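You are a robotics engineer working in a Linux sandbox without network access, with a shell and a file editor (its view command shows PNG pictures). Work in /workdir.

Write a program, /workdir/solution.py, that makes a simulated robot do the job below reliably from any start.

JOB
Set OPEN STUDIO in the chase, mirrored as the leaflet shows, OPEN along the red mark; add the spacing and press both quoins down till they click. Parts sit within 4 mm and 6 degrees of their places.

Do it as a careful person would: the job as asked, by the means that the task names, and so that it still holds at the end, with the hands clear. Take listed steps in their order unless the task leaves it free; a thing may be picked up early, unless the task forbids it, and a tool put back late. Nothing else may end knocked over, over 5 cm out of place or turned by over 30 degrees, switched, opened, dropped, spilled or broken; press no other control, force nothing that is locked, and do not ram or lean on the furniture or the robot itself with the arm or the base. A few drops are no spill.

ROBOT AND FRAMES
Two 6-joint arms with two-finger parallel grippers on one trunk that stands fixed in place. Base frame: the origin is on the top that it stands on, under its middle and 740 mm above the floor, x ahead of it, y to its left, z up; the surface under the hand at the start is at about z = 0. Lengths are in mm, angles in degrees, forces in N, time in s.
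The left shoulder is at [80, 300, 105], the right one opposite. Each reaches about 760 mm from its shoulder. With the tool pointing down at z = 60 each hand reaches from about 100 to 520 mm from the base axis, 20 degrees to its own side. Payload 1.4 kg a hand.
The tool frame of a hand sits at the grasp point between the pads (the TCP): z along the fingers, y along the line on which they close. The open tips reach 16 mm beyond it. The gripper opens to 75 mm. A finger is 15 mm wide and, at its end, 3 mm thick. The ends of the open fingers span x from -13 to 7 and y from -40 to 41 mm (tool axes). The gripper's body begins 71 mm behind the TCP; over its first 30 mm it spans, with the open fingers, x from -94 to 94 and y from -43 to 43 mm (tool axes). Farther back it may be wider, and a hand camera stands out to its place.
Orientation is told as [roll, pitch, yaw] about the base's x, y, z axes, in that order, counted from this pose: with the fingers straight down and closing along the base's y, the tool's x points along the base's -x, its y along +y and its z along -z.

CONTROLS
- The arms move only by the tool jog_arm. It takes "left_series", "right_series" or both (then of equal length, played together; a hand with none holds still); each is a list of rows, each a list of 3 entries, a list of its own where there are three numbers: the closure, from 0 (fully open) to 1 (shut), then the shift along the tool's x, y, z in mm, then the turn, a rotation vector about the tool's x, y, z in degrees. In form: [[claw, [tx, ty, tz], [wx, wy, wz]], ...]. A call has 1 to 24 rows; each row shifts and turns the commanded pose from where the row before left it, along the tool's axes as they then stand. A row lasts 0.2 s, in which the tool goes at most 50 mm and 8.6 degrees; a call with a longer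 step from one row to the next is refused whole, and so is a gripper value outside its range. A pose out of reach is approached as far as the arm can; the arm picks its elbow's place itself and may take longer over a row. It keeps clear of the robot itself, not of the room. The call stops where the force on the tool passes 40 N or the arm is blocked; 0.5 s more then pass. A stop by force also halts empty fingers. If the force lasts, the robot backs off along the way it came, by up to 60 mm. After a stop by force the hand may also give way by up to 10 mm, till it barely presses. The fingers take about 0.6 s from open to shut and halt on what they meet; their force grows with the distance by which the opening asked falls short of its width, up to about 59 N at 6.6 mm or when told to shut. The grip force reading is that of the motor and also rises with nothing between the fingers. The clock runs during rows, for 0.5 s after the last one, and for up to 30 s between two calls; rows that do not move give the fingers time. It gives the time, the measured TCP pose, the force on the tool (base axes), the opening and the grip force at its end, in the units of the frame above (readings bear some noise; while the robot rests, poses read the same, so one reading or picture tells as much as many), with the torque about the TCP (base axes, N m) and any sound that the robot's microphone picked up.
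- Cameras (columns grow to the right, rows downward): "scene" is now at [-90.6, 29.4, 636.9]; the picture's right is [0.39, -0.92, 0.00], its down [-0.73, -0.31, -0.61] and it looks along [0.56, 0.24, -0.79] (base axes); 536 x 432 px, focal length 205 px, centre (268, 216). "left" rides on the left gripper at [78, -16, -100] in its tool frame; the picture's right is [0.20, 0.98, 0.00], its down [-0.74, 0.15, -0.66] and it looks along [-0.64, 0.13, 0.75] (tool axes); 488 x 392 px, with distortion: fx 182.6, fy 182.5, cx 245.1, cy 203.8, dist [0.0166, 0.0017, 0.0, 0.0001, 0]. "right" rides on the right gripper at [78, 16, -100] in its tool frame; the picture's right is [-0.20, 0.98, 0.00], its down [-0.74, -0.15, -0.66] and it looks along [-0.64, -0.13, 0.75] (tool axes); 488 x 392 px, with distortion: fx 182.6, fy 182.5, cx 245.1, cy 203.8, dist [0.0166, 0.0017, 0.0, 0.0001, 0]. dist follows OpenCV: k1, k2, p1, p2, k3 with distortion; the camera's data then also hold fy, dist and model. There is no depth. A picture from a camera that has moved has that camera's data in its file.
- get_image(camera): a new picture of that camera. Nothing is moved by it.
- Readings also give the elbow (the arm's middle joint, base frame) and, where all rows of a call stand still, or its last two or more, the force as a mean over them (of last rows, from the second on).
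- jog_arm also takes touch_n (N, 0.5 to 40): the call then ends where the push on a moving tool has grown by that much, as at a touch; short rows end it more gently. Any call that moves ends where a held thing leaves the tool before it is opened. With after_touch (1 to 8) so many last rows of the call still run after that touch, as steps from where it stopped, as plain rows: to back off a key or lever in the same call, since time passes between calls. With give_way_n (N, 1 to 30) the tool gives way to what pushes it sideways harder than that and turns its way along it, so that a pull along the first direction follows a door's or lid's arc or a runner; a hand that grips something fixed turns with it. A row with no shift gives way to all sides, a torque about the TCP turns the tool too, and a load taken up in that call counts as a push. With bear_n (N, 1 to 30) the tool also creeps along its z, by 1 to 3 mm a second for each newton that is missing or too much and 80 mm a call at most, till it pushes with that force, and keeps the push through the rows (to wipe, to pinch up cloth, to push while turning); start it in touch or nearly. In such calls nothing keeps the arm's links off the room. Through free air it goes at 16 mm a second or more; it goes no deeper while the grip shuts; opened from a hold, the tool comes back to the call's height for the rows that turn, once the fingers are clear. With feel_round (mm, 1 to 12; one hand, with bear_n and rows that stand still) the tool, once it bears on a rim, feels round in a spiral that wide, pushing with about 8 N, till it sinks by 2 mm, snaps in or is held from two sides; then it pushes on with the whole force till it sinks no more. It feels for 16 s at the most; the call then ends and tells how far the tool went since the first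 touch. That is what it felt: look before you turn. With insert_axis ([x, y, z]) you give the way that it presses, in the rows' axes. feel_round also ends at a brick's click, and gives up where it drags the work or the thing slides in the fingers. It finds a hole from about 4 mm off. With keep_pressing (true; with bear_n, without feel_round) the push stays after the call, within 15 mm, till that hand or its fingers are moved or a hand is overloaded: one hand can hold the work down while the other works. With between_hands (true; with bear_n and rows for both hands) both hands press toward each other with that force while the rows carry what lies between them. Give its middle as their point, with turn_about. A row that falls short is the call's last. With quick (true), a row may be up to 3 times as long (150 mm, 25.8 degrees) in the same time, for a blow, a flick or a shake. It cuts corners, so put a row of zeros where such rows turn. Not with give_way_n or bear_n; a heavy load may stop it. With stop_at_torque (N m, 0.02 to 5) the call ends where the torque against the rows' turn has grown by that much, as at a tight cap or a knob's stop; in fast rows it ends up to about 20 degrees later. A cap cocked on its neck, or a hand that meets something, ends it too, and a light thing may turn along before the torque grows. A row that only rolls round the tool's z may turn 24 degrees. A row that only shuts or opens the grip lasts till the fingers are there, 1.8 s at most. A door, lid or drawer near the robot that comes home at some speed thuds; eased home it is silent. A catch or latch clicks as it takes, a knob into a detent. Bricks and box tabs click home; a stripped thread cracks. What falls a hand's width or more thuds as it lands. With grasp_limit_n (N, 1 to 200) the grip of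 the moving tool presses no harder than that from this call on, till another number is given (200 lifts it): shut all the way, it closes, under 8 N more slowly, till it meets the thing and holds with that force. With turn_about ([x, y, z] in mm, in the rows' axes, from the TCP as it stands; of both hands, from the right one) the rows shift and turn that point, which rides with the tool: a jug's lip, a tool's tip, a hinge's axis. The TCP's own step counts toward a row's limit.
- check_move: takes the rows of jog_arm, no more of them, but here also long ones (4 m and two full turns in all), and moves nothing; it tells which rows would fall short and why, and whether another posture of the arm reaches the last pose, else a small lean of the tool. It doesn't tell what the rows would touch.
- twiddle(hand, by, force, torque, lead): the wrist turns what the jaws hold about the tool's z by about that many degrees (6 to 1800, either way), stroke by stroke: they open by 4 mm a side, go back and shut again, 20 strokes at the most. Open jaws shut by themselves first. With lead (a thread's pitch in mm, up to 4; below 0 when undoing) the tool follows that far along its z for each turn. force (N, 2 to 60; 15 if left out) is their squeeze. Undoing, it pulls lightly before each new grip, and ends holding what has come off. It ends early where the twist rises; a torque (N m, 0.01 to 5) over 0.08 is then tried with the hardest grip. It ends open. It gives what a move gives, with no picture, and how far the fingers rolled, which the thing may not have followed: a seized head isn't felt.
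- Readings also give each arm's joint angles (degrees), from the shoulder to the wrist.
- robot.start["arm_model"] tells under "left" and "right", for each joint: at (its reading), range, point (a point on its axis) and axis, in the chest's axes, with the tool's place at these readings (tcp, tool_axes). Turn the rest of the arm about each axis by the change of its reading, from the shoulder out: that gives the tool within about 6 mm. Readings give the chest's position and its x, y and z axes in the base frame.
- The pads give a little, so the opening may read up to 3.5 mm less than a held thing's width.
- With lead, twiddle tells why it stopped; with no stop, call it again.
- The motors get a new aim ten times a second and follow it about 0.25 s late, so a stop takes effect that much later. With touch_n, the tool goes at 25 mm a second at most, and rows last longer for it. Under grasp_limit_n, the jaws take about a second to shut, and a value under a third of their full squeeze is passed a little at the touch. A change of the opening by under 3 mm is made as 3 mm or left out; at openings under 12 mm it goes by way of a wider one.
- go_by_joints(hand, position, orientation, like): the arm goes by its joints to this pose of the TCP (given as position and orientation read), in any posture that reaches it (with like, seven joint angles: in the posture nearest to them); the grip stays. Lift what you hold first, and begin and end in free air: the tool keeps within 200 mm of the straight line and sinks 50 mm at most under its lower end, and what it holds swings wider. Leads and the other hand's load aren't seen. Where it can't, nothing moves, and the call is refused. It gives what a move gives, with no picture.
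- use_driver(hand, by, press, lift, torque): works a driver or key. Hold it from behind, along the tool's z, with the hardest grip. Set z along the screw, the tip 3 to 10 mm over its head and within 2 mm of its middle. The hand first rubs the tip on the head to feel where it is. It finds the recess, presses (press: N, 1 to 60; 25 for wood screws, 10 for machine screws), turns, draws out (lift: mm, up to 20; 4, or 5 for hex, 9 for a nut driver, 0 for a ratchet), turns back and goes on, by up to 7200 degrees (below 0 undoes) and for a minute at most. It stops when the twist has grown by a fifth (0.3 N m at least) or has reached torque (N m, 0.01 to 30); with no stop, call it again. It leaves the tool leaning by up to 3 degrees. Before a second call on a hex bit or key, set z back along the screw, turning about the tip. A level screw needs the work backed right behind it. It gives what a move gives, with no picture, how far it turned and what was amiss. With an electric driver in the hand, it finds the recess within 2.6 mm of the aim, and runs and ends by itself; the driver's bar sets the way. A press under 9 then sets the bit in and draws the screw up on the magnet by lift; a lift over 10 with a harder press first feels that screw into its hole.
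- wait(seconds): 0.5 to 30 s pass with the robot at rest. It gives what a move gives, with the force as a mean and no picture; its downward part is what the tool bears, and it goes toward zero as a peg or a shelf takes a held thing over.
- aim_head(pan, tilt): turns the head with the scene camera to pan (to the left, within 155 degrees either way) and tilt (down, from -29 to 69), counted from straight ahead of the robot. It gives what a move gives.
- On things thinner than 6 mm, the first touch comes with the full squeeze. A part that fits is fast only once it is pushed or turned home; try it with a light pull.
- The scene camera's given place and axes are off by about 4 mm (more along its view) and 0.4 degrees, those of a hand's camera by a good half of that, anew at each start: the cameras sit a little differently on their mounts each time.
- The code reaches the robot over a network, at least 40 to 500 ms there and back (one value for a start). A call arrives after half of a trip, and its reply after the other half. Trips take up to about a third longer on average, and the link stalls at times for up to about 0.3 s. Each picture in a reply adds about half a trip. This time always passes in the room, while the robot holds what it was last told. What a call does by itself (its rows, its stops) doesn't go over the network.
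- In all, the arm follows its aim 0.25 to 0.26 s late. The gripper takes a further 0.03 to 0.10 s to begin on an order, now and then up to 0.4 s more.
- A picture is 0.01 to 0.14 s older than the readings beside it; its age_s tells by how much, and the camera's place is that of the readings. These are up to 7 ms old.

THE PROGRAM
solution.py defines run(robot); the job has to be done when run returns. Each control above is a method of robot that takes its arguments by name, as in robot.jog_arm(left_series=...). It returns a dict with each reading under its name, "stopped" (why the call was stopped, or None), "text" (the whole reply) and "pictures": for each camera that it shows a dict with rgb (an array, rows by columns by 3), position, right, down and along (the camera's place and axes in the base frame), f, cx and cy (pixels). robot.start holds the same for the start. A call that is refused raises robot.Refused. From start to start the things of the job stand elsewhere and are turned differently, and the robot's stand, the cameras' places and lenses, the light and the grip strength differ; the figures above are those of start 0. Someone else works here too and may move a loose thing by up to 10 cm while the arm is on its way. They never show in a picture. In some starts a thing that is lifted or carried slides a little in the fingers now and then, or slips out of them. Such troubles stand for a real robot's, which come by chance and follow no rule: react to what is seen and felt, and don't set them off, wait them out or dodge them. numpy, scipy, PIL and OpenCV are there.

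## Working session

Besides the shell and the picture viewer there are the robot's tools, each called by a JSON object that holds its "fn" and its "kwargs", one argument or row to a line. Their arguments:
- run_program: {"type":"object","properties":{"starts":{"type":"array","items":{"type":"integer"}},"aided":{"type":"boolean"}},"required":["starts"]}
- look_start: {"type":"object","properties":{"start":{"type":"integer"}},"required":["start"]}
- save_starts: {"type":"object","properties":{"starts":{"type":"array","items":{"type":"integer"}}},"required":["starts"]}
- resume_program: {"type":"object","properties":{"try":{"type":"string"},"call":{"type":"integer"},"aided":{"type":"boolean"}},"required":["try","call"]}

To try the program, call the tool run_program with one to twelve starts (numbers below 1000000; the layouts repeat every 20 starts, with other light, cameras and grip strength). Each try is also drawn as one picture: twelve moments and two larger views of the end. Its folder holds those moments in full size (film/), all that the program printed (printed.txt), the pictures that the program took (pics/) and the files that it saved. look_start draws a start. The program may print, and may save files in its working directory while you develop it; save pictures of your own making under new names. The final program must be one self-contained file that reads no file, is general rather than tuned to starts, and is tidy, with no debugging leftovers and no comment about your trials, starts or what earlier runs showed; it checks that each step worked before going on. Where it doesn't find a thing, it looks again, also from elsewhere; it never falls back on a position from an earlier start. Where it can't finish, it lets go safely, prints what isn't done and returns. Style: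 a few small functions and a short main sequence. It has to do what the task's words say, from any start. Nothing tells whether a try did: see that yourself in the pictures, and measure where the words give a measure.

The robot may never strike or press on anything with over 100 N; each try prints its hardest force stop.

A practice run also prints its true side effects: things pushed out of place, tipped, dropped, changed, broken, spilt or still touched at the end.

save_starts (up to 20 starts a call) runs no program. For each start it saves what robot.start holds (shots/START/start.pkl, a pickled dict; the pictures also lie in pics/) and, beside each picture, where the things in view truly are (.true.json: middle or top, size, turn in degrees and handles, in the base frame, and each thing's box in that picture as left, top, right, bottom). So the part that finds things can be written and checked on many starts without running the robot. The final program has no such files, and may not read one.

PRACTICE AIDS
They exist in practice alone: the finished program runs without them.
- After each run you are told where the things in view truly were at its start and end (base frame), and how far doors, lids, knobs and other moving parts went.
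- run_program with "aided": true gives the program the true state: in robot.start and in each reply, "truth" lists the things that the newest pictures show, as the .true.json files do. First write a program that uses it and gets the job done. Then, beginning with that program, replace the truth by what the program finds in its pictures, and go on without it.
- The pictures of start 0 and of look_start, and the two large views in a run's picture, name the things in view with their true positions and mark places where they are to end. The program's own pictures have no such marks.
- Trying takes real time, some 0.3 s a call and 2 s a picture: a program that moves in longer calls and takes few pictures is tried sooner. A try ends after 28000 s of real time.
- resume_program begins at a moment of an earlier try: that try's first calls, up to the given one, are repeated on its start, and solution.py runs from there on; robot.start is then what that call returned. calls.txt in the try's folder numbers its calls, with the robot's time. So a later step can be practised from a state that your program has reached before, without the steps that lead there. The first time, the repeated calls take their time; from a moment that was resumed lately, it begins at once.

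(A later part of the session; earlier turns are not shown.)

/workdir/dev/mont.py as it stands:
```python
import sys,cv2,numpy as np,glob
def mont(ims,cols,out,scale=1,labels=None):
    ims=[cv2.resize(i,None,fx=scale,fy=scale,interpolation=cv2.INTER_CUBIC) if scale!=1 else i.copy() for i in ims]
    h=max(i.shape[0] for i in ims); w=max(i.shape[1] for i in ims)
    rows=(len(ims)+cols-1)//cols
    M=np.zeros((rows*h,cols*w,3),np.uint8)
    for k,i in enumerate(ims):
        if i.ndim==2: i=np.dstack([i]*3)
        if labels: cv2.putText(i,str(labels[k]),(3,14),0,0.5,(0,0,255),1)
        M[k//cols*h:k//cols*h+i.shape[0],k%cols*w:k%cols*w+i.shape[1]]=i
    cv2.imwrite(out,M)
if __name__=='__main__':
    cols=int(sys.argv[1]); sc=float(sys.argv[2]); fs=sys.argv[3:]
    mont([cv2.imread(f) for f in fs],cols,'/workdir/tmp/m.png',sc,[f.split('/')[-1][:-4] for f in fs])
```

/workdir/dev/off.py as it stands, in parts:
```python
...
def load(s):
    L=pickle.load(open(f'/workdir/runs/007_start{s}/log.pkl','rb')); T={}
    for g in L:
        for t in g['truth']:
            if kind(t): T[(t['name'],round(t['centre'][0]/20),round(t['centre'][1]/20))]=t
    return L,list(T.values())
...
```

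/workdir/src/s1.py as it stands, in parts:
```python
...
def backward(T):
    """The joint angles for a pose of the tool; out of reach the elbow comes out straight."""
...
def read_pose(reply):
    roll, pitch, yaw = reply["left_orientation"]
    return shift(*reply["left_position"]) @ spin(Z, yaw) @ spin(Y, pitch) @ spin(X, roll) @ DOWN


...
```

```bash
cd /workdir; cat src/s3.py; cat dev/off.py; cat dev/base.py; cat dev/e3.py
```

```text
# ---------------------------------------------------------------- finding the things

# The forme as the leaflet shows it: its parts in the order of setting, and their places in the chase.
FORME = [("blank", 75, 45), ("O", 50, 45), ("P", 21.5, 45), ("E", -4, 45), ("N", -31.5, 45), ("blank", -57, 45),
         ("reglet", 8.5, 17.5), ("S", 72, -10), ("T", 46.5, -10), ("U", 19.5, -10), ("D", -9, -10), ("I", -29.5, -10),
         ("O", -51, -10), ("blue bar", 8.5, -39.5), ("long quoin", 8.5, -57), ("short quoin", -76.5, 17.5)]
QUOINS = ["long quoin", "short quoin"]
BARS = ["reglet", "blue bar"] + QUOINS
CELL = 4
PLAN = grid(np.arange(-100, 850, CELL), np.arange(-350, 850, CELL), [0])[:, :, 0]


def is_bar(kind):
    return kind in BARS


def beyond(thing, points):
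    """How far points lie outside an upright thing's footprint; below 0 inside it."""
    return (np.abs(carry(np.linalg.inv(thing.T), points)[..., :2]) - thing.shape.half[:2]).max(-1)


def ground(board, points):
    return np.where(beyond(board, points) < 0, BOARD_TOP, 0)


def half_height(thing):
    return np.abs(thing.T[Z, :3]) @ thing.shape.half


def set_down(kind, x, y, turned, height):
    thing = Thing(kind, shift(x, y, height) @ turned)
    return thing.at(shift(z=half_height(thing)) @ thing.T)


def levelled(T):
    """The nearest pose in which a box rests on one of its faces, and the angle to it."""
    up = T[:3, np.abs(T[Z, :3]).argmax()]
    up = up * np.sign(up[Z])
    angle, axis = np.degrees(np.arccos(min(up[Z], 1))), np.cross(up, (0, 0, 1))
    level = twist(np.r_[0, 0, 0, axis * angle / (norm(axis) + 1e-12)]) @ T
    level[:3, 3] = T[:3, 3]
    return level, angle


def best_views(thing, views, count=3):
    merits = np.array([view.merit(thing) for view in views])
    return [views[i] for i in np.argsort(-merits)[:count] if merits[i] > merits.max() / 4]


def refit(thing, views, scene, board):
    """Fits a loose part freely, then again as resting flat if it nearly does."""
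    fit(thing, views, scene, (6, 6, 2.5, 6, 6, 8))
    level, angle = levelled(thing.T)
    flat = set_down(thing.kind, 0, 0, shift(*-level[:3, 3] * (0, 0, 1)) @ level, ground(board, thing.place))
    thing.flat = angle < (3.5 if is_bar(thing.kind) else 9) and abs(flat.place[Z] - thing.place[Z]) < 4
    if thing.flat:
        thing.T = flat.T
        fit(thing, views, scene, (3, 3, .1, .2, .2, 4), scales=(2, 1.5, 1))
    return thing.score


def guesses(kinds, spot, board, upright):
    """The ways in which parts may stand, or else lie, at a spot; near the board's edge they may lean on it."""
    u, v = carry(np.linalg.inv(board.T), spot)[:2]
    outward = (0, np.sign(u), 0) if abs(u) - board.shape.half[X] > abs(v) - board.shape.half[Y] else (-np.sign(v), 0, 0)
    lean = twist(np.r_[0, 0, 0, 22 * board.T[:3, :3] @ outward])
    for kind in kinds:
        axis = X if is_bar(kind) else Y
        plain = SHAPES[kind].mask is None
        faces = [np.eye(4)] if upright else [spin(axis, 90)] + [spin(axis, -90), spin(axis, 180)] * (not plain)
        for face, yaw in itertools.product(faces, range(0, 180 if plain or is_bar(kind) else 360, 5 if is_bar(kind) else 15)):
            yield set_down(kind, *spot[:2], spin(Z, yaw) @ face, ground(board, spot))
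            if -12 < beyond(board, spot) < 32 and not is_bar(kind):
                yield set_down(kind, *spot[:2], lean @ spin(Z, yaw) @ face, 0)


def worth(thing):
    return thing.confirmed - .4 * thing.expected


def identify(kinds, spot, views, scene, board):
    """The part of one of these kinds that best explains the pictures near a spot."""
    paint, tried = "board" if ground(board, spot) else "table", []
    for bars, upright in ((False, True), (True, True), (True, False), (False, False)):
        options, picked = list(guesses([kind for kind in kinds if is_bar(kind) == bars], spot, board, upright)), []
        if not options:
            continue
        view = max(views, key=lambda view: sum(view.merit(option) for option in options[:36:9]))
        for option in search(view, options, *((65, 2.6) if bars else (22, 1.7)), paint)[:40]:
            if len(picked) < 4 and not any(p.kind == option.kind and norm(p.T[:3, :3] - option.T[:3, :3]) < .8 for p in picked):
                picked.append(option)
        for option in picked:
            refit(option, best_views(option, views), scene, board)
        tried += picked
        best = max(tried, key=worth)
        if best.score > .65 and best.kind in LETTERS and best.kind != "I" and not bars and upright:
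            break
    return best


def overlap(a, b):
    points = carry(between(b.T, a.T), grid(*[np.linspace(-.8, .8, 5)] * 3).reshape(-1, 3) * a.shape.half)
    return (np.abs(points) < b.shape.half).all(1).mean() > .15


def colour_map(views, board):
    """Lightness, warmth and yellowness over the plan, as they stand out from their surroundings."""
    points = PLAN + np.multiply.outer(ground(board, PLAN) + 11, (0, 0, 1))
    total, weights = 0, 1e-20
    for view in views:
        sight = view.T[:3, 3] - points
        sharp = view.shows(points) * (view.focal[0] * sight[..., Z] / (sight * sight).sum(-1))
        weight = (sharp * (sharp > .25))[..., None] ** 2
        total, weights = total + weight * (np.log(sample(view.rgb, view.project(points)[0]) + 8) @ CHANNELS), weights + weight
    seen = weights[..., 0] > 1e-9
    colours = total / weights
    colours = np.where(seen[..., None], colours - np.median(colours[seen], 0), 0) * (100, 150, 500)
    around = cv2.medianBlur(np.clip(colours + 128, 0, 255).astype(np.uint8), 31) - 128.
    return cv2.GaussianBlur((colours - around) / (100, 150, 500) * seen[..., None], (0, 0), 1.3)


def find_parts(wanted, views, scene, board, barred):
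    """Looks for parts of the wanted kinds wherever their colours stand out, but not in the barred cells of the plan."""
    light, warm, yellow = np.moveaxis(colour_map(views, board), -1, 0)
    clues = [(["blue bar"], -warm / .25), ([*LETTERS, *QUOINS, "reglet"], yellow / .06),
             (["reglet", *QUOINS], light / .25), (["blank"], -yellow / .02 + np.minimum(warm, .3) / .15)]
    found = []
    for kinds, clue in clues:
        kinds, clue = [kind for kind in kinds if kind in wanted], clue * ~barred
        for _ in range(2 * len(kinds) + 6):
            for part in found:
                clue[covers(part, 9)] = 0
            if not kinds or clue.max() < 1:
                break
            spot = PLAN[np.unravel_index(clue.argmax(), clue.shape)]; c=clue.max()
            clue[norm(PLAN - spot, axis=2) < 16] = 0
            part = identify(kinds, spot, views, scene + found, board); part.clue=c; ALL.append(part)
            rivals = [other for other in found if overlap(part, other) or overlap(other, part)]
            if part.score > .5 and worth(part) > sum(map(worth, rivals)):
                found = [other for other in found if other not in rivals] + [part]
    return found


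def corners(thing):
    return carry(thing.T, grid(*[[-1, 1]] * 3).reshape(-1, 3) * thing.shape.half)


def covers(thing, margin):
    """The cells of the plan within a margin of a thing."""
    mask = np.zeros(PLAN.shape[:2], np.uint8)
    hull = cv2.convexHull(((corners(thing) - PLAN[0, 0])[:, [Y, X]] / CELL * 16).astype(np.int32))
    cv2.fillConvexPoly(mask, hull, 1, shift=4)
    cv2.polylines(mask, [hull], True, 1, max(1, round(2 * margin / CELL)), shift=4)
    return mask > 0


def find_furniture(view):
    """The board, the chase on it and the leaflet behind it, from the scene camera."""
    middle = view.T[:3, 3] - view.T[:3, Z] * view.T[Z, 3] / view.T[Z, Z]
    board = search(view, [set_down("board", *middle[:2], spin(Z, a), 0) for a in range(0, 180, 4)], 250, 8, "table")[0]
    fit(board, [view], [TABLE], (15, 15, .1, .1, .1, 5))
    if board.T[:3, Y] @ (board.place - SHOULDER) < 0:
        board.T = board.T @ spin(Z, 180)
    chase = search(view, [Thing("chase", shift(*board.place[:2], BOARD_TOP) @ spin(Z, a)) for a in range(0, 360, 6)], 300, 5, "board")[0]
    fit(chase, [view], [board, TABLE], (10, 10, .5, 1, 1, 5))
    leaflet = Thing("leaflet", board.T @ shift(0, 260, 129) @ spin(X, -24))
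    for reach in (150, 60, 30):
        middle = shift(*leaflet.place)
        leaflet = search(view, [leaflet.at(middle @ spin(Z, a) @ between(middle, leaflet.T)) for a in np.linspace(-.1, .1, 9) * reach], reach, 6, "table")[0]
    fit(leaflet, [view], [board, TABLE], (15, 15, .1, .1, .1, 4))
    return board, chase, leaflet


def heaps(view):
    """Heights over the plan for large yellow heaps such as a rag."""
    yellow = np.log(sample(view.rgb, view.project(PLAN + (0, 0, 8))[0]) + 8) @ CHANNELS[:, 2]
    mask = ((yellow - np.median(yellow) > .13) & view.shows(PLAN)).astype(np.uint8)
    round_ = lambda mm: cv2.getStructuringElement(cv2.MORPH_ELLIPSE, (mm // CELL | 1,) * 2)
    mask = cv2.morphologyEx(mask, cv2.MORPH_CLOSE, round_(12))
    core = cv2.dilate(cv2.erode(mask, round_(70)), round_(150))
    mask = cv2.morphologyEx(mask & core, cv2.MORPH_OPEN, round_(44))
    depth = cv2.distanceTransform(mask, cv2.DIST_L2, 3) * CELL
    return np.minimum(1.3 * depth, 80)
import os; os.environ['OMP_NUM_THREADS']=os.environ['OPENBLAS_NUM_THREADS']='1'
import sys,glob,pickle,time
for f in sorted(glob.glob('/workdir/src/s*.py')): exec(compile(open(f).read(),f,'exec'))
sys.path.insert(0,'/workdir/dev')
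from mont import mont
from multiprocessing import Pool
np.set_printoptions(precision=1,suppress=True,linewidth=190)
STARTS=[0,2,3,4,5,6,7,8,9,11]
def kind(t):
    n=t['name']
    if 'letter' in n: return n.split()[1].upper()
    for k,v in dict(blank='blank',reglet='reglet',blue='blue bar',long='long quoin',short='short quoin',chase='chase').items():
        if k in n: return v
def load(s):
    L=pickle.load(open(f'/workdir/runs/007_start{s}/log.pkl','rb')); T={}
    for g in L:
        for t in g['truth']:
            if kind(t): T[(t['name'],round(t['centre'][0]/20),round(t['centre'][1]/20))]=t
    return L,list(T.values())
def draw(v,things,scene=None,z=2,col=(0,255,0)):
    im=cv2.resize(v.rgb[:,:,::-1].clip(0,255).astype(np.uint8),None,fx=z,fy=z,interpolation=cv2.INTER_CUBIC)
    for t in things:
        o=Outline(v,t,things if scene is None else scene)
        for p in v.project(carry(t.T,o.edges[:,:3]))[0]: cv2.circle(im,tuple((((p+.5)*z-.5)*16).round().astype(int).tolist()),6,col,-1,cv2.LINE_AA,4)
    return im
def yaw(T): return np.degrees(np.arctan2(T[1,0],T[0,0]))
def tilt(T): return np.degrees(np.arccos(np.clip(T[2,2],-1,1)))
import numpy as np, cv2, pickle, time
from scipy.spatial.transform import Rotation as Rot
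R0=np.diag([-1.,1,-1])
def rpy(r,p,y): return Rot.from_euler('xyz',[r,p,y],degrees=True).as_matrix()@R0
def torpy(R): return Rot.from_matrix(R@R0).as_euler('xyz',degrees=True)
def rv(R): return np.degrees(Rot.from_matrix(R).as_rotvec())
def ex(w): return Rot.from_rotvec(np.radians(w)).as_matrix()
def pose(r,h): return np.array(r[h+'_position'],float), rpy(*r[h+'_orientation'])
def rows_to(p0,Ra,p1,Rb,claw,step=40,turn=8):
    w=rv(Ra.T@Rb); n=int(max(1,np.ceil(np.linalg.norm(p1-p0)/step),np.ceil(np.linalg.norm(w)/turn)))
    rows=[];R=Ra
    for i in range(n):
        rows.append([claw,(R.T@(p1-p0)/n).tolist(),(w/n).tolist()]); R=R@ex(w/n)
    return rows
SH={'left':np.array([60.,300,105]),'right':np.array([60.,-300,105])}
L1,L2,L3,BEND=264.0,252.2,73.9,13.76
TOOL=np.array([44.0,0,166.3])
LIM=np.array([[-148,173],[-88,118],[2,175],[-88,88],[2,178],[-118,118]],float)
def Rz(a): return ex([0,0,a])
def Ry(a): return ex([0,a,0])
def Rx(a): return ex([a,0,0])
def fk(h,q):
    """q: azimuth, shoulder, elbow, wrist pitch, wrist side (0 = in plane), roll."""
    A=Rz(q[0]); Z=np.array([0,0,1.])
    p=SH[h]+A@(np.array([20.,0,0])+Ry(q[1])@Z*L1+Ry(q[1]+q[2]-BEND)@Z*L2+Ry(q[1]+q[2]+q[3])@Z*L3)
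    R=A@Ry(q[1]+q[2]+q[3])@Rx(q[4])@Rz(q[5])
    return p+R@TOOL,R
def ik(h,p,R):
    w=p-R@TOOL-SH[h]
    az=np.degrees(np.arctan2(w[1],w[0]))
    M=Rz(-az)@R
    pit,side,roll=Rot.from_matrix(M).as_euler('YXZ',degrees=True)
    pit%=360
    r=np.hypot(w[0],w[1])-20-L3*np.sin(np.radians(pit)); z=w[2]-L3*np.cos(np.radians(pit))
    c=(r*r+z*z-L1*L1-L2*L2)/(2*L1*L2)
    if abs(c)>0.999: return None
    e=np.arccos(c)
    s=np.degrees(np.arctan2(r,z)-np.arctan2(L2*np.sin(e),L1+L2*np.cos(e)))
    e=np.degrees(e)+BEND
    return np.array([az,s,e,pit-s-e,side,roll])
def feasible(q,m=2):
    return q is not None and abs(q[0])<145 and -88+m<q[1]<118-m and 25<q[2]<175-m and abs(q[3])<88-m and abs(q[4])<88-m and abs(q[5])<118-m
def joint_rows(h,p0,Ra,p1,Rb,claw,step=40,turn=7):
    q0,q1=ik(h,p0,Ra),ik(h,p1,Rb)
    for n in range(1,200):
        P=[fk(h,q0+(q1-q0)*i/n) for i in range(n+1)]
        rows=[[claw,(a[1].T@(b[0]-a[0])).tolist(),rv(a[1].T@b[1]).tolist()] for a,b in zip(P,P[1:])]
        if all(np.linalg.norm(r[1])<=step and np.linalg.norm(r[2])<=turn for r in rows): return rows
def run(robot):
    np.set_printoptions(precision=1,suppress=True,linewidth=170)
    r=robot.start; log=[r]; cmd=list(pose(r,'left'))
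    def jog(rows,**k):
        for i in range(0,len(rows),24): r=robot.jog_arm(left_series=rows[i:i+24],**k)
        return r
    def go(p,R,claw=1,hold=2):
        p=np.array(p,float); r=jog(joint_rows('left',cmd[0],cmd[1],p,R,claw,45,8)+[[claw,[0,0,0],[0,0,0]]]*hold); cmd[:]=[p,R]; return r
    def pic(r,tag):
        g=robot.get_image(camera='left'); g.update({k:v for k,v in r.items() if k not in g}); g['tag']=tag; log.append(g)
    def err(r): p,R=pose(r,'left'); return np.r_[p-cmd[0],rv(R@cmd[1].T)]
    ch=np.array([t for t in robot.start['truth'] if 'chase' in t['name']][0]['centre']); c=np.r_[ch[:2],60]; R=rpy(0,0,-44)
    try:
        go(c+[0,0,40],R); print('arrive',err(go(c,R)))
        for ax in range(3):
            o=[]
            for d in [1,1,1,1,1,1,-1,-1,-1,-1,-1,-1,-1,-1,1,1]:
                r=go(cmd[0]+np.eye(3)[ax]*d,R,hold=0); o.append(pose(r,'left')[0][ax]-c[ax])
            print(ax,np.array(o))
        print(r['text'])
        for tilt,claw in [((0,0),1),((0,20),1),((0,-20),1),((0,-35),1),((20,0),1),((-20,0),1),((0,0),.5),((30,0),.5),((-30,0),.5)]:
            Rt=rpy(0,0,-15)@ex([tilt[0],tilt[1],0])
            if not feasible(ik('left',c,Rt)): print('no',tilt); continue
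            go(c,Rt,claw); r0=go(c-[0,0,15],Rt,claw)
            r=robot.jog_arm(left_series=[[claw,(Rt.T@[0,0,-1.5]).tolist(),[0,0,0]]]*24,touch_n=5)
            print(tilt,claw,r['stopped'],r['left_position'],r['left_wrist_force'],r0['left_wrist_force']); pic(r,(tilt,claw))
            r=robot.jog_arm(left_series=[[claw,(Rt.T@[0,0,-2]).tolist(),[0,0,0]]]*2); print('  deeper',r['left_position'],r['left_wrist_force']); pic(r,(tilt,claw,'deep'))
            r=robot.jog_arm(left_series=[[claw,(Rt.T@[0,0,10]).tolist(),[0,0,0]]]*2+[[claw,[0,0,0],[0,0,0]]]); print('  up20',r['left_position'])
            cmd[:]=pose(r,'left')
        go(c+[0,0,40],R)
    finally:
        pickle.dump(log,open('log.pkl','wb'))
```

```bash
cd /workdir; cat tmp/d1.py; cat tmp/d2.py; cat tmp/c6.py; cat dev/e2.py; cat dev/mont.py; ls runs; ls runs/007_start0 runs/007_start0/film; cat shots/0/*scene*.true.json | head -c 5000
```

```text
exec(open('/workdir/dev/off.py').read())
def job(s):
    L,T=load(s); t0=time.time(); sv=View(L[1]['pictures']['scene']); sv.given=sv.T
    board=search(sv,[Thing('board',shift(350,150,4.5)@spin(Z,a)) for a in range(0,180,4)],250,8,'table')[0]
    sb=fit(board,[sv],[TABLE],(15,15,.1,.1,.1,5))
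    chase=search(sv,[Thing('chase',shift(*board.place[:2],9)@spin(Z,a)) for a in range(0,360,6)],300,5,'board')[0]
    sc=fit(chase,[sv],[board,TABLE],(10,10,.5,1,1,5)); t1=time.time()
    board.rest,board.sigma=board.T,(20,20,.05,.02,.02,3); chase.rest,chase.sigma=chase.T,(20,20,1.5,2,2,5)
    scene=[chase,board,TABLE]; views=[]; cal=Calibration(); mount=between(read_pose(L[2]),View(L[2]['pictures']['left']).T)
    views=[View(g['pictures']['left'],read_pose(g)@mount,backward(read_pose(g))) for g in L[2:]]
    mount=finger_mount(views[:12],mount,74.9)
    for v,g in zip(views,L[2:]): v.T=cal.pose(v.q)@mount; v.hide_hand(cal.pose(v.q),g['left_gripper_width'])
    first=[views[i] for i in(1,2,6,7)]
    for v in first: swing_onto(v,[chase,board],scene,cal.pose(v.q)); align(v,[chase,board],scene,(10,10,10,3,3,3),(6,5,4,4,3,3,2,2,2))
    cal,n1=calibrate(cal,mount,[sv]+first,[chase,board],scene,(3,2,2,1.5,1,1)); t2=time.time()
    for sc_ in [(4,3,2,2,1.5,1),(1.5,1,1)]:
        for v in views: v.T=cal.pose(v.q)@mount
        cal,n2=calibrate(cal,mount,[sv]+views[:12],[chase,board],scene,sc_)
    for v in views[12:]: v.T=cal.pose(v.q)@mount
    R=pickle.load(open('tmp/cams.pkl','rb'))[s]; ch=[t for t in T if kind(t)=='chase'][0]
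    E=np.array([untwist(between(R[i+2][0]@shift(0,0,150),v.T@shift(0,0,150))) for i,v in enumerate(views) if R[i+2][2]>.52 and R[i+2][3]>400])
    print(s,'%.2f %.2f'%(sb,sc),n1,n2,'t %.0f %.0f %.0f'%(t1-t0,t2-t1,time.time()-t2),'board',board.place[:2],'%.1f'%yaw(board.T),'chase',chase.place-ch['centre']+[0,0,8],'%.1f %.1f'%((yaw(chase.T)-ch['yaw']+180)%360-180,tilt(chase.T)),'err',np.median(np.abs(E),0),'\n   ',cal.values)
    pickle.dump((cal,mount,sv,views,board,chase),open(f'tmp/cal{s}.pkl','wb'))
if __name__=='__main__':
    with Pool(2) as p: p.map(job,STARTS,1)
exec(open('/workdir/dev/off.py').read())
ALL=[]
def job(s):
    L,T=load(s); cal,mount,sv,views,board,chase=pickle.load(open(f'tmp/cal{s}.pkl','rb')); t0=time.time()
    b,c,leaf=find_furniture(sv); heap=heaps(sv)
    barred=(heap>5)|covers(leaf,8)|covers(chase,8)|(norm(PLAN-SHOULDER*(1,1,0),axis=2)>680)|(norm(PLAN-SHOULDER*(1,1,0),axis=2)<90)|(norm(PLAN,axis=2)<70)
    ALL.clear()
    for v in views: v.hide(leaf)
    scene=[chase,board,TABLE]
    P=find_parts([k for k,*_ in FORME],views[:12],scene,board,barred)
    off=chase.place[:2]-[t for t in T if kind(t)=='chase'][0]['centre'][:2]; o=''
    for p in ALL:
        t=min(T,key=lambda t:norm(p.place[:2]-off-t['centre'][:2])); e=p.place-np.r_[off,0]-t['centre']
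        ok=kind(t)==p.kind and norm(e)<5 and abs(tilt(p.T)-t['tilt'])<6
        o+=' '+'~'*(p not in P)+'%s:%d'%(p.kind[:3],p.score*100)+('' if ok else '[%s %s t%d/%d]'%(kind(t)[:3],','.join(map(str,e.round().astype(int))),tilt(p.T),t['tilt']) if norm(e)<40 else '[-%.1f]'%p.clue)
    print(s,'%.0fs'%(time.time()-t0),len(P),'leaf %.2f'%leaf.score,o,flush=True)
    pickle.dump((P,leaf,heap),open(f'tmp/parts{s}.pkl','wb'))
    im=draw(sv,P+[leaf,board],scene+P,z=2)
    for p in sv.project(PLAN[(heap>0)&(heap<8)]+(0,0,8))[0]: cv2.circle(im,tuple((p*2).astype(int).tolist()),1,(255,0,255),-1)
    return im[160:680,300:900]
if __name__=='__main__':
    with Pool(2) as p: ims=p.map(job,STARTS,1)
    mont(ims,5,'tmp/m.png',.65,STARTS)
exec(open('/workdir/dev/off.py').read())
def job(s):
    L,T=load(s); cal,mount,sv,views,board,chase=pickle.load(open(f'tmp/cal{s}.pkl','rb')); m=between(read_pose(L[0]),View(L[0]['pictures']['left']).T)
    th=[Thing(kind(t),shift(*t['centre'][:2],t['foot_top_z'][0]+(0 if kind(t)=='chase' else t['size'][2]/2))@spin(Z,t['yaw']+90*(kind(t)=='short quoin'))) for t in T if t['tilt']==0 and (s!=8 or kind(t)!='reglet')]
    B=Thing('board',shift(361,177,4.5)@spin(Z,45)); th.append(B); G=B.T@np.linalg.inv(board.T); out=[]
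    for v,g in zip(views,L[2:]):
        v.q=backward(View(g['pictures']['left']).T@np.linalg.inv(m)); T0=G@cal.pose(v.q)@mount; best=None
        for k in (0,-3,3,-6,6,-9,9,-12,12):
            v.T=G@cal.pose(v.q+[0,0,0,k,0,0])@mount
            align(v,th,th+[TABLE],(8,8,8,3,3,3),(6,5,4,3,3,2,2,1.5,1,1,1,1))
            O=[Outline(v,t,th+[TABLE]) for t in th]; ta=sum(o.tally() for o in O)
            H=sum(adjoint(between(v.T,o.thing.T)).T@o.pull(1)[0]@adjoint(between(v.T,o.thing.T)) for o in O)
            if best is None or ta[0]>best[2][0]: best=(v.T,H,ta)
            if ta[0]/ta[1]>.68: break
        out.append(best+(v.q,cal.joints(between(G,best[0])@np.linalg.inv(mount))-v.q,untwist(between(best[0]@shift(0,0,150),T0@shift(0,0,150)))))
    return mount,out
if __name__=='__main__':
    with Pool(2) as p: R=dict(zip(STARTS,p.map(job,STARTS,1)))
    pickle.dump(R,open('tmp/cams2.pkl','wb'))
    for s in STARTS:
        for i,(T,H,ta,q,j,e) in enumerate(R[s][1]):
            if norm(e[3:])>1.6 or ta[0]/ta[1]<.6: print(s,i,'%.2f %4d'%(ta[0]/ta[1],ta[1]),q.round().astype(int),j,'%.1f'%j[1:4].sum())
def clear_of_leaflet(p,R):
    pts=np.array([[0,45,16],[0,-45,16],[-95,60,-71],[-95,-60,-71],[95,45,-90],[95,-45,-90],[-100,0,-240]])@R.T+p
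    s=(pts[:,:2]-[630,207])@np.array([.707,-.707])-.42*pts[:,2]
    return s.max()<-25 and pts[:,2].min()>52
def run(robot):
    r=robot.start; log=[r]; truth={}
    rng=np.random.default_rng(int(abs(r['pictures']['scene']['f'])*10))
    cmd=list(pose(r,'left'))
    def go(p,R,claw=0,pic=True):
        p=np.array(p,float)
        q1=ik('left',p,R); q0=ik('left',*cmd)
        if not feasible(q1,3): return False
        if not all(clear_of_leaflet(*fk('left',q0+(q1-q0)*t)) for t in np.linspace(.1,1,10)): return False
        rows=joint_rows('left',cmd[0],cmd[1],p,R,claw,45,8)+[[claw,[0,0,0],[0,0,0]]]*2
        for i in range(0,len(rows),24):
            r=robot.jog_arm(left_series=rows[i:i+24])
            assert not [k for k in r if 'reach' in k], r['text']
        cmd[:]=[p,R]
        if pic:
            g=robot.get_image(camera='left'); g.update({k:v for k,v in r.items() if k not in g}); g['cmd']=(p,R); log.append(g)
        return True
    def polar(az,rad,z,pitch=0,yaw=0):
        a=np.radians(az); return np.array([60+rad*np.cos(a),300+rad*np.sin(a),z]),Rz(az)@rpy(0,pitch,0)@Rz(-yaw)
    try:
        go(*polar(60,300,130),pic=False)
        g=robot.get_image(camera='scene'); log.append(g)
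        for v in [(40,260,140),(0,230,150),(-40,230,150),(-75,230,140),(-72,360,120),(-45,360,120),(-20,360,120),(5,360,120),(30,360,120),(25,500,110,-18),(10,540,100,-25),(-4,540,100,-25)]:
            go(*polar(*v)) or print(v)
        ch=[t for t in robot.start['truth'] if 'chase' in t['name']][0]['centre']
        n=0
        for k in range(500):
            R=rpy(rng.uniform(-12,12),rng.uniform(-12,12),rng.uniform(-130,90))
            p=np.array([ch[0],ch[1],0])+[rng.uniform(-50,50),rng.uniform(-50,50),rng.uniform(72,120)]-R[:,0]*[1,1,0]*20
            if go(p,R,claw=rng.choice([0,.45,.65,.9])): n+=1
            if n==5: break
        for t in [t for t in robot.start['truth'] if t['tilt']==0 and 'letter' in t['name'] and np.hypot(t['centre'][0]-60,t['centre'][1]-300)<440][:3]:
            for k in range(100):
                az=np.degrees(np.arctan2(t['centre'][1]-300,t['centre'][0]-60))
                R=Rz(az)@rpy(0,-rng.uniform(0,k*.2),0)@Rz(rng.uniform(-90,90))
                if go(np.array(t['centre'])-R@np.array([55,-10,52]),R): break
        T=[t for g in log for t in g['truth'] if (t['tilt']>0 or 'quoin' in t['name'] or 'blank' in t['name']) and 'leaflet' not in t['name']]
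        T=list({(t['name'],round(t['centre'][0]/20),round(t['centre'][1]/20)):t for t in T}.values()); rng.shuffle(T)
        for t in T[:7]:
            for k in range(100):
                az=np.degrees(np.arctan2(t['centre'][1]-300,t['centre'][0]-60))
                R=Rz(az)@rpy(0,-rng.uniform(0,k*.5),0)@Rz(rng.uniform(-90,90))
                p=np.array(t['centre'])-R@np.array([30,0,60])
                if go(p,R,claw=rng.choice([0,.3])): break
    finally:
        pickle.dump(log,open('log.pkl','wb'))
import sys,cv2,numpy as np,glob
def mont(ims,cols,out,scale=1,labels=None):
    ims=[cv2.resize(i,None,fx=scale,fy=scale,interpolation=cv2.INTER_CUBIC) if scale!=1 else i.copy() for i in ims]
    h=max(i.shape[0] for i in ims); w=max(i.shape[1] for i in ims)
    rows=(len(ims)+cols-1)//cols
    M=np.zeros((rows*h,cols*w,3),np.uint8)
    for k,i in enumerate(ims):
        if i.ndim==2: i=np.dstack([i]*3)
        if labels: cv2.putText(i,str(labels[k]),(3,14),0,0.5,(0,0,255),1)
        M[k//cols*h:k//cols*h+i.shape[0],k%cols*w:k%cols*w+i.shape[1]]=i
    cv2.imwrite(out,M)
if __name__=='__main__':
    cols=int(sys.argv[1]); sc=float(sys.argv[2]); fs=sys.argv[3:]
    mont([cv2.imread(f) for f in fs],cols,'/workdir/tmp/m.png',sc,[f.split('/')[-1][:-4] for f in fs])
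003_start2
004_start12
005_start12
006_start0
006_start2
006_start3
006_start6
007_start0
007_start11
007_start2
007_start3
007_start4
007_start5
007_start6
007_start7
007_start8
007_start9
008_start5
runs/007_start0:
calls.txt
film
film.png
log.pkl
pics
printed.txt
solution.py

runs/007_start0/film:
00_0s.png
01_3s.png
02_14s.png
03_20s.png
04_31s.png
05_36s.png
06_52s.png
07_57s.png
08_72s.png
09_79s.png
10_90s.png
11_91s.pngcat: 'shots/0/*scene*.true.json': No such file or directory
```

View /workdir/start0/pics/000_scene.png

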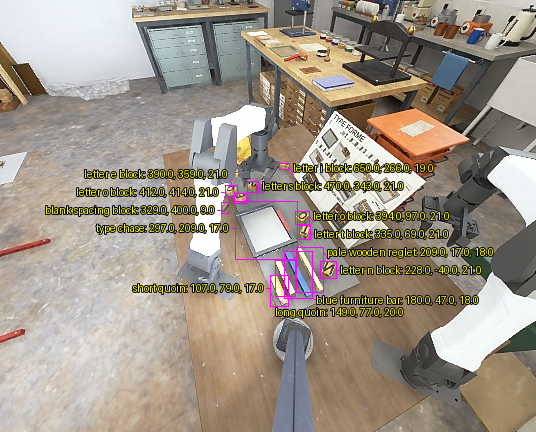

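```bash
cd /workdir; ls shots/0 shots/0/pics; python - <<'E'
import json,glob
for f in glob.glob('shots/0/pics/*scene*.true.json'):
    d=json.load(open(f)); 
    print(type(d)); print(json.dumps(d)[:1500])
E
cat > tmp/t.py <<'E'
exec(open('/workdir/dev/off.py').read())
R=pickle.load(open('tmp/cams2.pkl','rb'))
for s in (0,3,6,9):
    L,T=load(s); cal=pickle.load(open(f'tmp/cal{s}.pkl','rb'))[0]
    print(s,cal.values[:6],cal.values[6:12])
    for i,(T,H,ta,q,j,e) in enumerate(R[s][1][:18]):
        g=L[i+2]
        print('  ',i,'%.2f %4d'%(ta[0]/ta[1],ta[1]),q.round().astype(int),j,'%.1f'%j[1:4].sum(),'t %.1f'%g['t'], 'dq',(q-backward(read_pose(g))))
E
python tmp/t.py
```

```text
shots/0:
pics
start.pkl

shots/0/pics:
000_left.json
000_left.png
000_left.true.json
000_right.json
000_right.png
000_right.true.json
000_scene.json
000_scene.png
000_scene.true.json
<class 'dict'>
{"time_s": 0.0, "things": [{"name": "type chase", "centre": [297.0, 209.0, 17.0], "size": [198.0, 160.0, 16.0], "yaw": -134.0, "tilt": 0, "foot_top_z": [9.0, 25.0], "box": [235, 201, 297, 259]}, {"name": "blank spacing block", "centre": [329.0, 400.0, 9.0], "size": [20.0, 42.0, 18.0], "yaw": 88.0, "tilt": 0, "foot_top_z": [0.0, 18.0], "box": [221, 202, 229, 213]}, {"name": "letter o block", "centre": [394.0, 97.0, 21.0], "size": [30.0, 42.0, 23.0], "yaw": 67.0, "tilt": 0, "foot_top_z": [9.0, 32.0], "box": [295, 211, 309, 224]}, {"name": "letter p block", "centre": [628.0, 394.0, 14.0], "size": [27.0, 42.0, 23.0], "yaw": 37.0, "tilt": 90, "foot_top_z": [0.0, 27.0]}, {"name": "letter e block", "centre": [390.0, 359.0, 21.0], "size": [24.0, 42.0, 23.0], "yaw": -135.0, "tilt": 0, "foot_top_z": [9.0, 32.0], "box": [234, 193, 246, 203]}, {"name": "letter n block", "centre": [228.0, -40.0, 21.0], "size": [31.0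, 42.0, 23.0], "yaw": 83.0, "tilt": 0, "foot_top_z": [9.0, 32.0], "box": [320, 261, 336, 278]}, {"name": "blank spacing block", "centre": [339.0, 476.0, 9.0], "size": [20.0, 42.0, 18.0], "yaw": 39.0, "tilt": 0, "foot_top_z": [0.0, 18.0]}, {"name": "letter s block", "centre": [470.0, 343.0, 21.0], "size": [26.0, 42.0, 23.0], "yaw": 164.0, "tilt": 0, "foot_top_z": [9.0, 32.0], "box": [247, 181, 258, 192]}, {"name": "letter t block", "centre": [335.0, 69.0, 21.0], "size": [25.0, 42.0, 23.0], "yaw": 87.0, "tilt": 0, "foot_top_z": [9.0, 32.0], "box": [299, 225, 310, 239]}, {"name": 
0 [0.  0.9 0.8 4.5 0.  0.3] [20.3 -1.1 -0.5 -0.3 -1.2 -0. ]
   0 0.77  766 [40  8 93 80  0  0] [-0.6 -0.4 -0.   0.3 -0.4 -0.8] -0.1 t 5.3 dq [ 0.  -0.1  0.1  0.   0.1 -0. ]
   1 0.81 1077 [ 0  0 98 81  0  0] [-0.4 -0.1  0.  -0.2 -0.1 -0.6] -0.2 t 8.4 dq [-0.1 -0.   0.1 -0.1 -0.  -0. ]
   2 0.77 1842 [-39   0  98  81   0   0] [-0.2  0.8 -0.7  0.3  0.1 -0.3] 0.3 t 11.5 dq [ 0.  -0.1  0.1 -0.  -0.1  0. ]
   3 0.85 1145 [-75   0 101  79   0   0] [ 0.1  0.8 -0.8  0.4  0.4  0.3] 0.4 t 14.5 dq [-0.  -0.1  0.2 -0.  -0.2 -0.1]
   4 0.79 1242 [-72  30  67  82   0   0] [-0.2  0.9 -0.9  0.3  0.1  0.1] 0.3 t 17.2 dq [-0.  -0.1  0.2 -0.1 -0.1  0. ]
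   5 0.84 1183 [-45  30  67  82   0   0] [-0.2  0.2 -0.1 -0.1 -0.1 -0.1] -0.1 t 19.9 dq [-0.  -0.2  0.3 -0.1 -0.1  0. ]
   6 0.79 1397 [-20  30  68  82   0   0] [-0.1  0.3 -0.3  0.1  0.  -0. ] 0.1 t 22.7 dq [-0.  -0.   0.1 -0.  -0.   0. ]
   7 0.74  927 [ 5 30 68 82  0  0] [-0.5 -0.1  0.2 -0.  -0.4 -0.7] 0.0 t 25.4 dq [-0.   0.1 -0.1  0.1  0.   0. ]
   8 0.80  765 [30 31 66 83  0  0] [-0.8 -1.3  1.  -0.3 -1.1 -1. ] -0.6 t 28.1 dq [-0.1 -0.   0.  -0.   0.  -0.1]
   9 0.76  206 [25 51 35 76  0  0] [-0.2 -3.9  9.7 -3.5 -0.6 -0.6] 2.3 t 30.9 dq [-0.1  0.   2.   0.1  0.   0. ]
   10 0.76  360 [10 56 30 70  0  0] [-0.5 -8.5 18.9 -8.6 -0.6 -0.4] 1.8 t 33.6 dq [-0.  -0.3  3.  -0.4 -0.  -0. ]
   11 0.73  262 [-4 57 29 70  0  0] [-0.2 -9.2 18.9 -9.2  0.3 -0. ] 0.4 t 36.1 dq [-0.  -0.2  0.4 -0.2 -0.  -0. ]
   12 0.81 1422 [-27  14  90  76   0  38] [-0.2 -0.1 -7.1 -0.1 -0.1 -0.4] -7.3 t 39.8 dq [ 0.1 -0.2  0.3 -0.1 -0.1  0.1]
   13 0.76 1575 [-11  15  90  74  13  25] [-0.4  0.2 -0.1 -0.2 -0.1 -0.2] -0.2 t 42.8 dq [ 0.  -0.1  0.2 -0.1 -0.1  0. ]
   14 0.74 1337 [-28   0 110  70  -4  42] [-0.6  0.9 -0.7  0.1  0.1 -0.8] 0.3 t 45.7 dq [ 0.1 -0.2  0.2 -0.1 -0.1  0.2]
   15 0.78  912 [-15  -8 116  74   8 -97] [-0.6  0.4 -0.5  0.4 -0.2 -0.4] 0.3 t 51.7 dq [-0.   0.1 -0.1 -0.1  0.1  0.1]
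   16 0.75  417 [  5  13  99  82   4 -57] [-1.2  1.3 -1.5  0.9 -0.8 -1.4] 0.7 t 54.2 dq [-0.   0.1 -0.1 -0.   0.1 -0. ]
   17 0.83  748 [-21  42  59  78   0 -41] [-0.2  0.3  0.1 -0.  -0.2 -0.3] 0.4 t 57.3 dq [-0.   0.1 -0.1  0.   0.   0.1]
3 [-0.7  0.7  0.4  2.9 -2.2  0.5] [12.5 -2.1 -0.8 -0.3 -1.1 -0. ]
   0 0.81  535 [40  7 94 79  0  0] [-0.2 -0.2 -0.5  0.8 -0.2 -0.4] 0.2 t 4.5 dq [ 0.   0.1 -0.1 -0.  -0.1 -0. ]
   1 0.83  624 [ 0  0 99 81  0  0] [-0.7 -0.1 -0.  -0.  -0.3 -0.9] -0.1 t 7.1 dq [-0.1 -0.1  0.1 -0.1 -0.   0.1]
   2 0.82 1490 [-40   0  99  81   0  -1] [-0.   0.7 -0.5  0.2 -0.   0. ] 0.4 t 9.6 dq [-0.2 -0.2  0.2 -0.1 -0.  -0.2]
   3 0.81  793 [-75   1 101  79   0   0] [ 0.4  0.6 -0.4  0.3  0.2  0.4] 0.4 t 11.9 dq [-0.2 -0.1  0.1 -0.1 -0.1 -0.2]
   4 0.78  682 [-72  30  68  82   0   0] [-0.   0.8 -0.7  0.3 -0.   0.3] 0.4 t 14.0 dq [-0.2 -0.   0.1 -0.1 -0.1 -0.2]
   5 0.81  950 [-45  30  68  82   0   0] [ 0.   1.  -1.1  0.7 -0.   0.1] 0.6 t 16.1 dq [-0.3 -0.1  0.3 -0.1 -0.  -0.2]
   6 0.77  946 [-20  30  68  82   0   0] [-0.   0.5 -0.5  0.2 -0.   0. ] 0.2 t 18.2 dq [-0.1 -0.1  0.2 -0.1 -0.1 -0.1]
   7 0.79  715 [ 5 30 68 82  0  0] [-0.2  0.1 -0.1  0.  -0.1 -0.2] 0.1 t 20.3 dq [ 0.  -0.1  0.2 -0.1  0.  -0. ]
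   8 0.79  602 [30 30 68 82  0  0] [-0.3  0.5 -0.9  0.9 -0.2 -0.1] 0.4 t 22.4 dq [-0.  -0.1  0.2 -0.2 -0.1 -0. ]
   9 0.70  486 [25 54 29 80  0  0] [-0.2 -0.7  3.9 -0.  -0.3 -0.2] 3.1 t 24.4 dq [-0.   0.2  0.6 -0.  -0.1 -0. ]
   10 0.58  533 [10 59 23 74  0  0] [-0.8 -5.9 15.6 -5.1 -1.6 -1.2] 4.6 t 26.5 dq [-0.  -0.9  2.6 -0.9 -0.1 -0.1]
   11 0.67  453 [-4 58 25 73  0  0] [-0.4 -8.3 17.5 -8.8 -0.2 -0. ] 0.5 t 28.7 dq [ 0.1 -0.5  1.1 -0.6  0.   0. ]
   12 0.84  697 [-10   0 109  62   0 -20] [-0.3  0.1 -7.6  0.1 -0.3 -0.2] -7.4 t 31.6 dq [-0.1 -0.1  0.  -0.2 -0.1 -0.1]
   13 0.80  652 [ -8  -8 117  70   4 -92] [-0.9 -0.1  0.1 -0.1 -0.6 -0.8] -0.1 t 34.9 dq [ 0.2  0.   0.  -0.  -0.   0.2]
   14 0.84  548 [ -1  -2 115  67  -1 -73] [-0.8 -0.  -0.1  0.1 -0.4 -0.8] -0.0 t 36.5 dq [ 0.1  0.   0.1  0.  -0.   0.1]
   15 0.79  449 [ -3  20  93  69  12 -18] [-0.  -0.4  0.4 -0.6 -0.2 -0.2] -0.5 t 39.4 dq [-0.  -0.   0.1 -0.1 -0.1 -0. ]
   16 0.85  578 [ -4   4 104  72   6  -5] [-0.3 -0.1  0.1 -0.3 -0.3 -0.6] -0.3 t 41.1 dq [ 0.  -0.1  0.1 -0.1  0.  -0. ]
   17 0.76  794 [ 8 39 64 76  0 14] [-0.4  0.5 -0.6  0.4 -0.  -0.2] 0.2 t 43.4 dq [-0.  -0.2  0.4 -0.3 -0.  -0.1]
6 [ 0.2  1.2 -3.5 -0.7 -0.4  2.7] [ -8.1   1.7 -10.2  -0.6  -1.    0. ]
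   0 0.74  674 [40  8 93 79  0  0] [-0.2 -0.6  0.7 -0.5 -0.1  0. ] -0.4 t 5.1 dq [-0.  -0.1  0.   0.   0.1 -0. ]
   1 0.83 1189 [ 0  1 97 81  0  0] [-0.   0.1  0.2 -0.4  0.   0.1] -0.2 t 8.1 dq [ 0.   0.1 -0.1  0.1  0.1  0.1]
   2 0.84 1480 [-40   0  99  80   0   0] [-0.3  0.4 -0.2  0.1 -0.  -0.2] 0.3 t 11.1 dq [ 0.   0.2 -0.2  0.   0.   0. ]
   3 0.84 1117 [-75   0 101  79   0   0] [-0.1  0.3 -0.1  0.2  0.3 -0.2] 0.4 t 13.9 dq [ 0.1  0.2 -0.2  0.1 -0.1  0.2]
   4 0.79  618 [-72  29  68  82   0   0] [-0.5 -0.2  0.8 -0.9 -0.3 -0.2] -0.2 t 16.4 dq [ 0.1  0.2 -0.4  0.3 -0.   0.2]
   5 0.83  907 [-45  31  67  83   0   0] [-0.1 -0.1  0.1 -0.3  0.  -0.1] -0.2 t 19.0 dq [ 0.   0.1 -0.2  0.1  0.   0.1]
   6 0.81  988 [-20  31  68  82  -1   0] [-0.1  0.3 -0.3  0.1 -0.1  0.1] 0.0 t 21.6 dq [ 0.   0.2 -0.3  0.2  0.   0.1]
   7 0.77  809 [ 5 30 67 82  0 -1] [-0.5 -0.3  0.2 -0.1 -0.6 -0.4] -0.2 t 24.2 dq [-0.   0.1 -0.2  0.1  0.  -0.1]
   8 0.83  735 [30 30 68 82  0  0] [-0.2 -0.8  1.1 -1.  -0.   0. ] -0.7 t 26.8 dq [ 0.  -0.   0.   0.   0.1  0. ]
   9 0.82  115 [25 53 31 79  0  0] [  0.5   6.2 -13.4   7.6   0.6   0.4] 0.4 t 29.5 dq [ 0.  -0.3  0.2 -0.3  0.1  0.1]
   10 0.66  174 [10 56 28 70  0  0] [-0.3 -4.8  9.7 -5.7 -0.5  0.4] -0.9 t 32.1 dq [-0.  0. -0.  0. -0.  0.]
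   11 0.51  137 [-4 60 22 74  0  1] [-1.1  2.5 -4.5  3.2 -2.8 -1.7] 1.2 t 34.4 dq [-0.  -0.1  0.6 -0.1 -0.  -0. ]
   12 0.68  915 [-18  23  89  74   5  46] [-0.6 -0.5  7.   0.1 -0.9 -0.8] 6.7 t 38.0 dq [-0.1  0.2 -1.1  0.5 -0.1  0.1]
   13 0.81  890 [-17  15  98  65 -11  -2] [-0.2 -0.5  0.8 -0.3 -0.  -0. ] 0.0 t 41.2 dq [ 0.   0.  -0.   0.1  0.1  0. ]
   14 0.82 1069 [-12  29  78  81   3   0] [-0.4  0.1  0.  -0.2 -0.3 -0.2] 0.0 t 43.6 dq [-0.   0.1 -0.2  0.2  0.   0.1]
   15 0.80  904 [-18  34  73  78   1 -14] [ 0.1 -0.1  0.3 -0.1  0.1  0.1] 0.0 t 45.7 dq [-0.   0.1 -0.2  0.1  0.1 -0. ]
   16 0.81  951 [-28  18  86  65  -8  21] [ 0.  -0.4  0.9 -0.6  0.   0. ] -0.2 t 48.9 dq [-0.   0.  -0.1  0.1 -0.  -0. ]
   17 0.86  668 [-56  34  72  73   0  67] [-0.2 -1.   1.6 -1.2 -0.6 -0.3] -0.5 t 52.7 dq [-0.   0.2 -0.3  0.1 -0.1  0. ]
9 [ 0.5  0.7 -2.2 -0.7  1.4 -1.4] [-11.2   3.7 -10.3  -0.1  -1.    0. ]
   0 0.75 1022 [40  7 93 79  0  0] [-0.3 -0.4 -0.5  0.7 -0.4 -0.4] -0.3 t 4.4 dq [ 0.1 -0.   0.   0.1 -0.   0. ]
   1 0.80  834 [ 0  1 98 81  0  0] [-0.2  0.1  0.1 -0.3 -0.1 -0.2] -0.2 t 6.8 dq [-0.   0.  -0.   0.  -0.  -0.1]
   2 0.79 1629 [-40   0  98  81   0   0] [-0.3  0.2 -0.1 -0.1 -0.2 -0.1] 0.1 t 9.1 dq [-0.   0.1  0.  -0.1  0.  -0. ]
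   3 0.81  826 [-75   0 101  79   0   0] [-0.4  0.8 -0.7  0.6 -0.2 -0.6] 0.8 t 11.3 dq [ 0.1  0.2 -0.2 -0.1  0.  -0. ]
   4 0.83  642 [-72  30  67  82   0   0] [-0.3  0.3  0.2 -0.3 -0.3 -0.1] 0.2 t 13.2 dq [ 0.   0.3 -0.4  0.1  0.1  0. ]
   5 0.80  382 [-45  31  67  82   0   0] [-0.1  0.7 -0.7  0.4 -0.2  0.1] 0.4 t 15.2 dq [ 0.   0.2 -0.3  0.1  0.1  0.1]
   6 0.78 1053 [-20  31  67  83   0   0] [-0.3  0.7 -0.9  0.4 -0.4 -0.3] 0.2 t 17.1 dq [-0.   0.1 -0.1  0.   0.  -0. ]
   7 0.75  951 [ 5 31 67 82  0  0] [-0.3  0.7 -1.6  1.2 -0.4 -0.4] 0.4 t 19.3 dq [-0.   0.   0.   0.  -0.  -0.1]
   8 0.78 1027 [30 31 66 83  0 -1] [-0.3  0.  -0.8  0.7 -0.5 -0.3] -0.1 t 21.2 dq [-0.   0.   0.1  0.  -0.1 -0.1]
   9 0.72  189 [25 54 28 80  0  0] [-0.7 -4.5  6.8 -4.7 -1.5 -0.3] -2.4 t 23.2 dq [ 0.  -0.2  0.5 -0.2 -0.  -0. ]
   10 0.71  428 [10 56 27 71  0  0] [-0.4 -3.7  7.2 -4.1 -0.6  0.1] -0.6 t 25.1 dq [ 0.   0.1 -0.2  0.1  0.  -0. ]
   11 0.68  416 [-4 58 24 73  0  0] [-0.4  4.2 -8.3  4.7 -0.6 -0.5] 0.6 t 26.9 dq [ 0.  -0.7  1.4 -0.7  0.  -0.1]
   12 0.80 1295 [-28  -2 112  64  -5  27] [-0.2 -0.3  2.7  0.  -0.2 -0.2] 2.4 t 29.6 dq [-0.1  0.1 -0.3 -0.   0.1 -0.1]
   13 0.80  299 [ -2   3 110  82   3 -50] [ 1.4 -2.8  2.3 -2.   1.2  2.2] -2.5 t 33.6 dq [-0.  -0.   0.1  0.1 -0.  -0. ]
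   14 0.80 1477 [ -8  -4 110  65   2  46] [-0.6 -0.6  0.7 -0.2 -0.5 -0.7] -0.1 t 37.5 dq [ 0.   0.1 -0.1 -0.1  0.1 -0. ]
   15 0.81  456 [-40 -17 128  70 -11  82] [-0.3 -0.8  1.  -0.1  0.  -0.3] 0.0 t 40.5 dq [-0.1  0.2 -0.2  0.   0.1 -0.1]
   16 0.78  743 [-26  -8 115  67   5  56] [-0.5 -0.5  0.8 -0.2 -0.2 -0.1] 0.0 t 42.9 dq [-0.1  0.2 -0.2  0.   0.1 -0.1]
   17 0.87  285 [-23  42  59  79   0 -65] [-0.3  0.5 -0.7  0.3 -0.9  0.4] 0.1 t 47.2 dq [-0.  -0.1  0.2 -0.  -0.1 -0.1]
```

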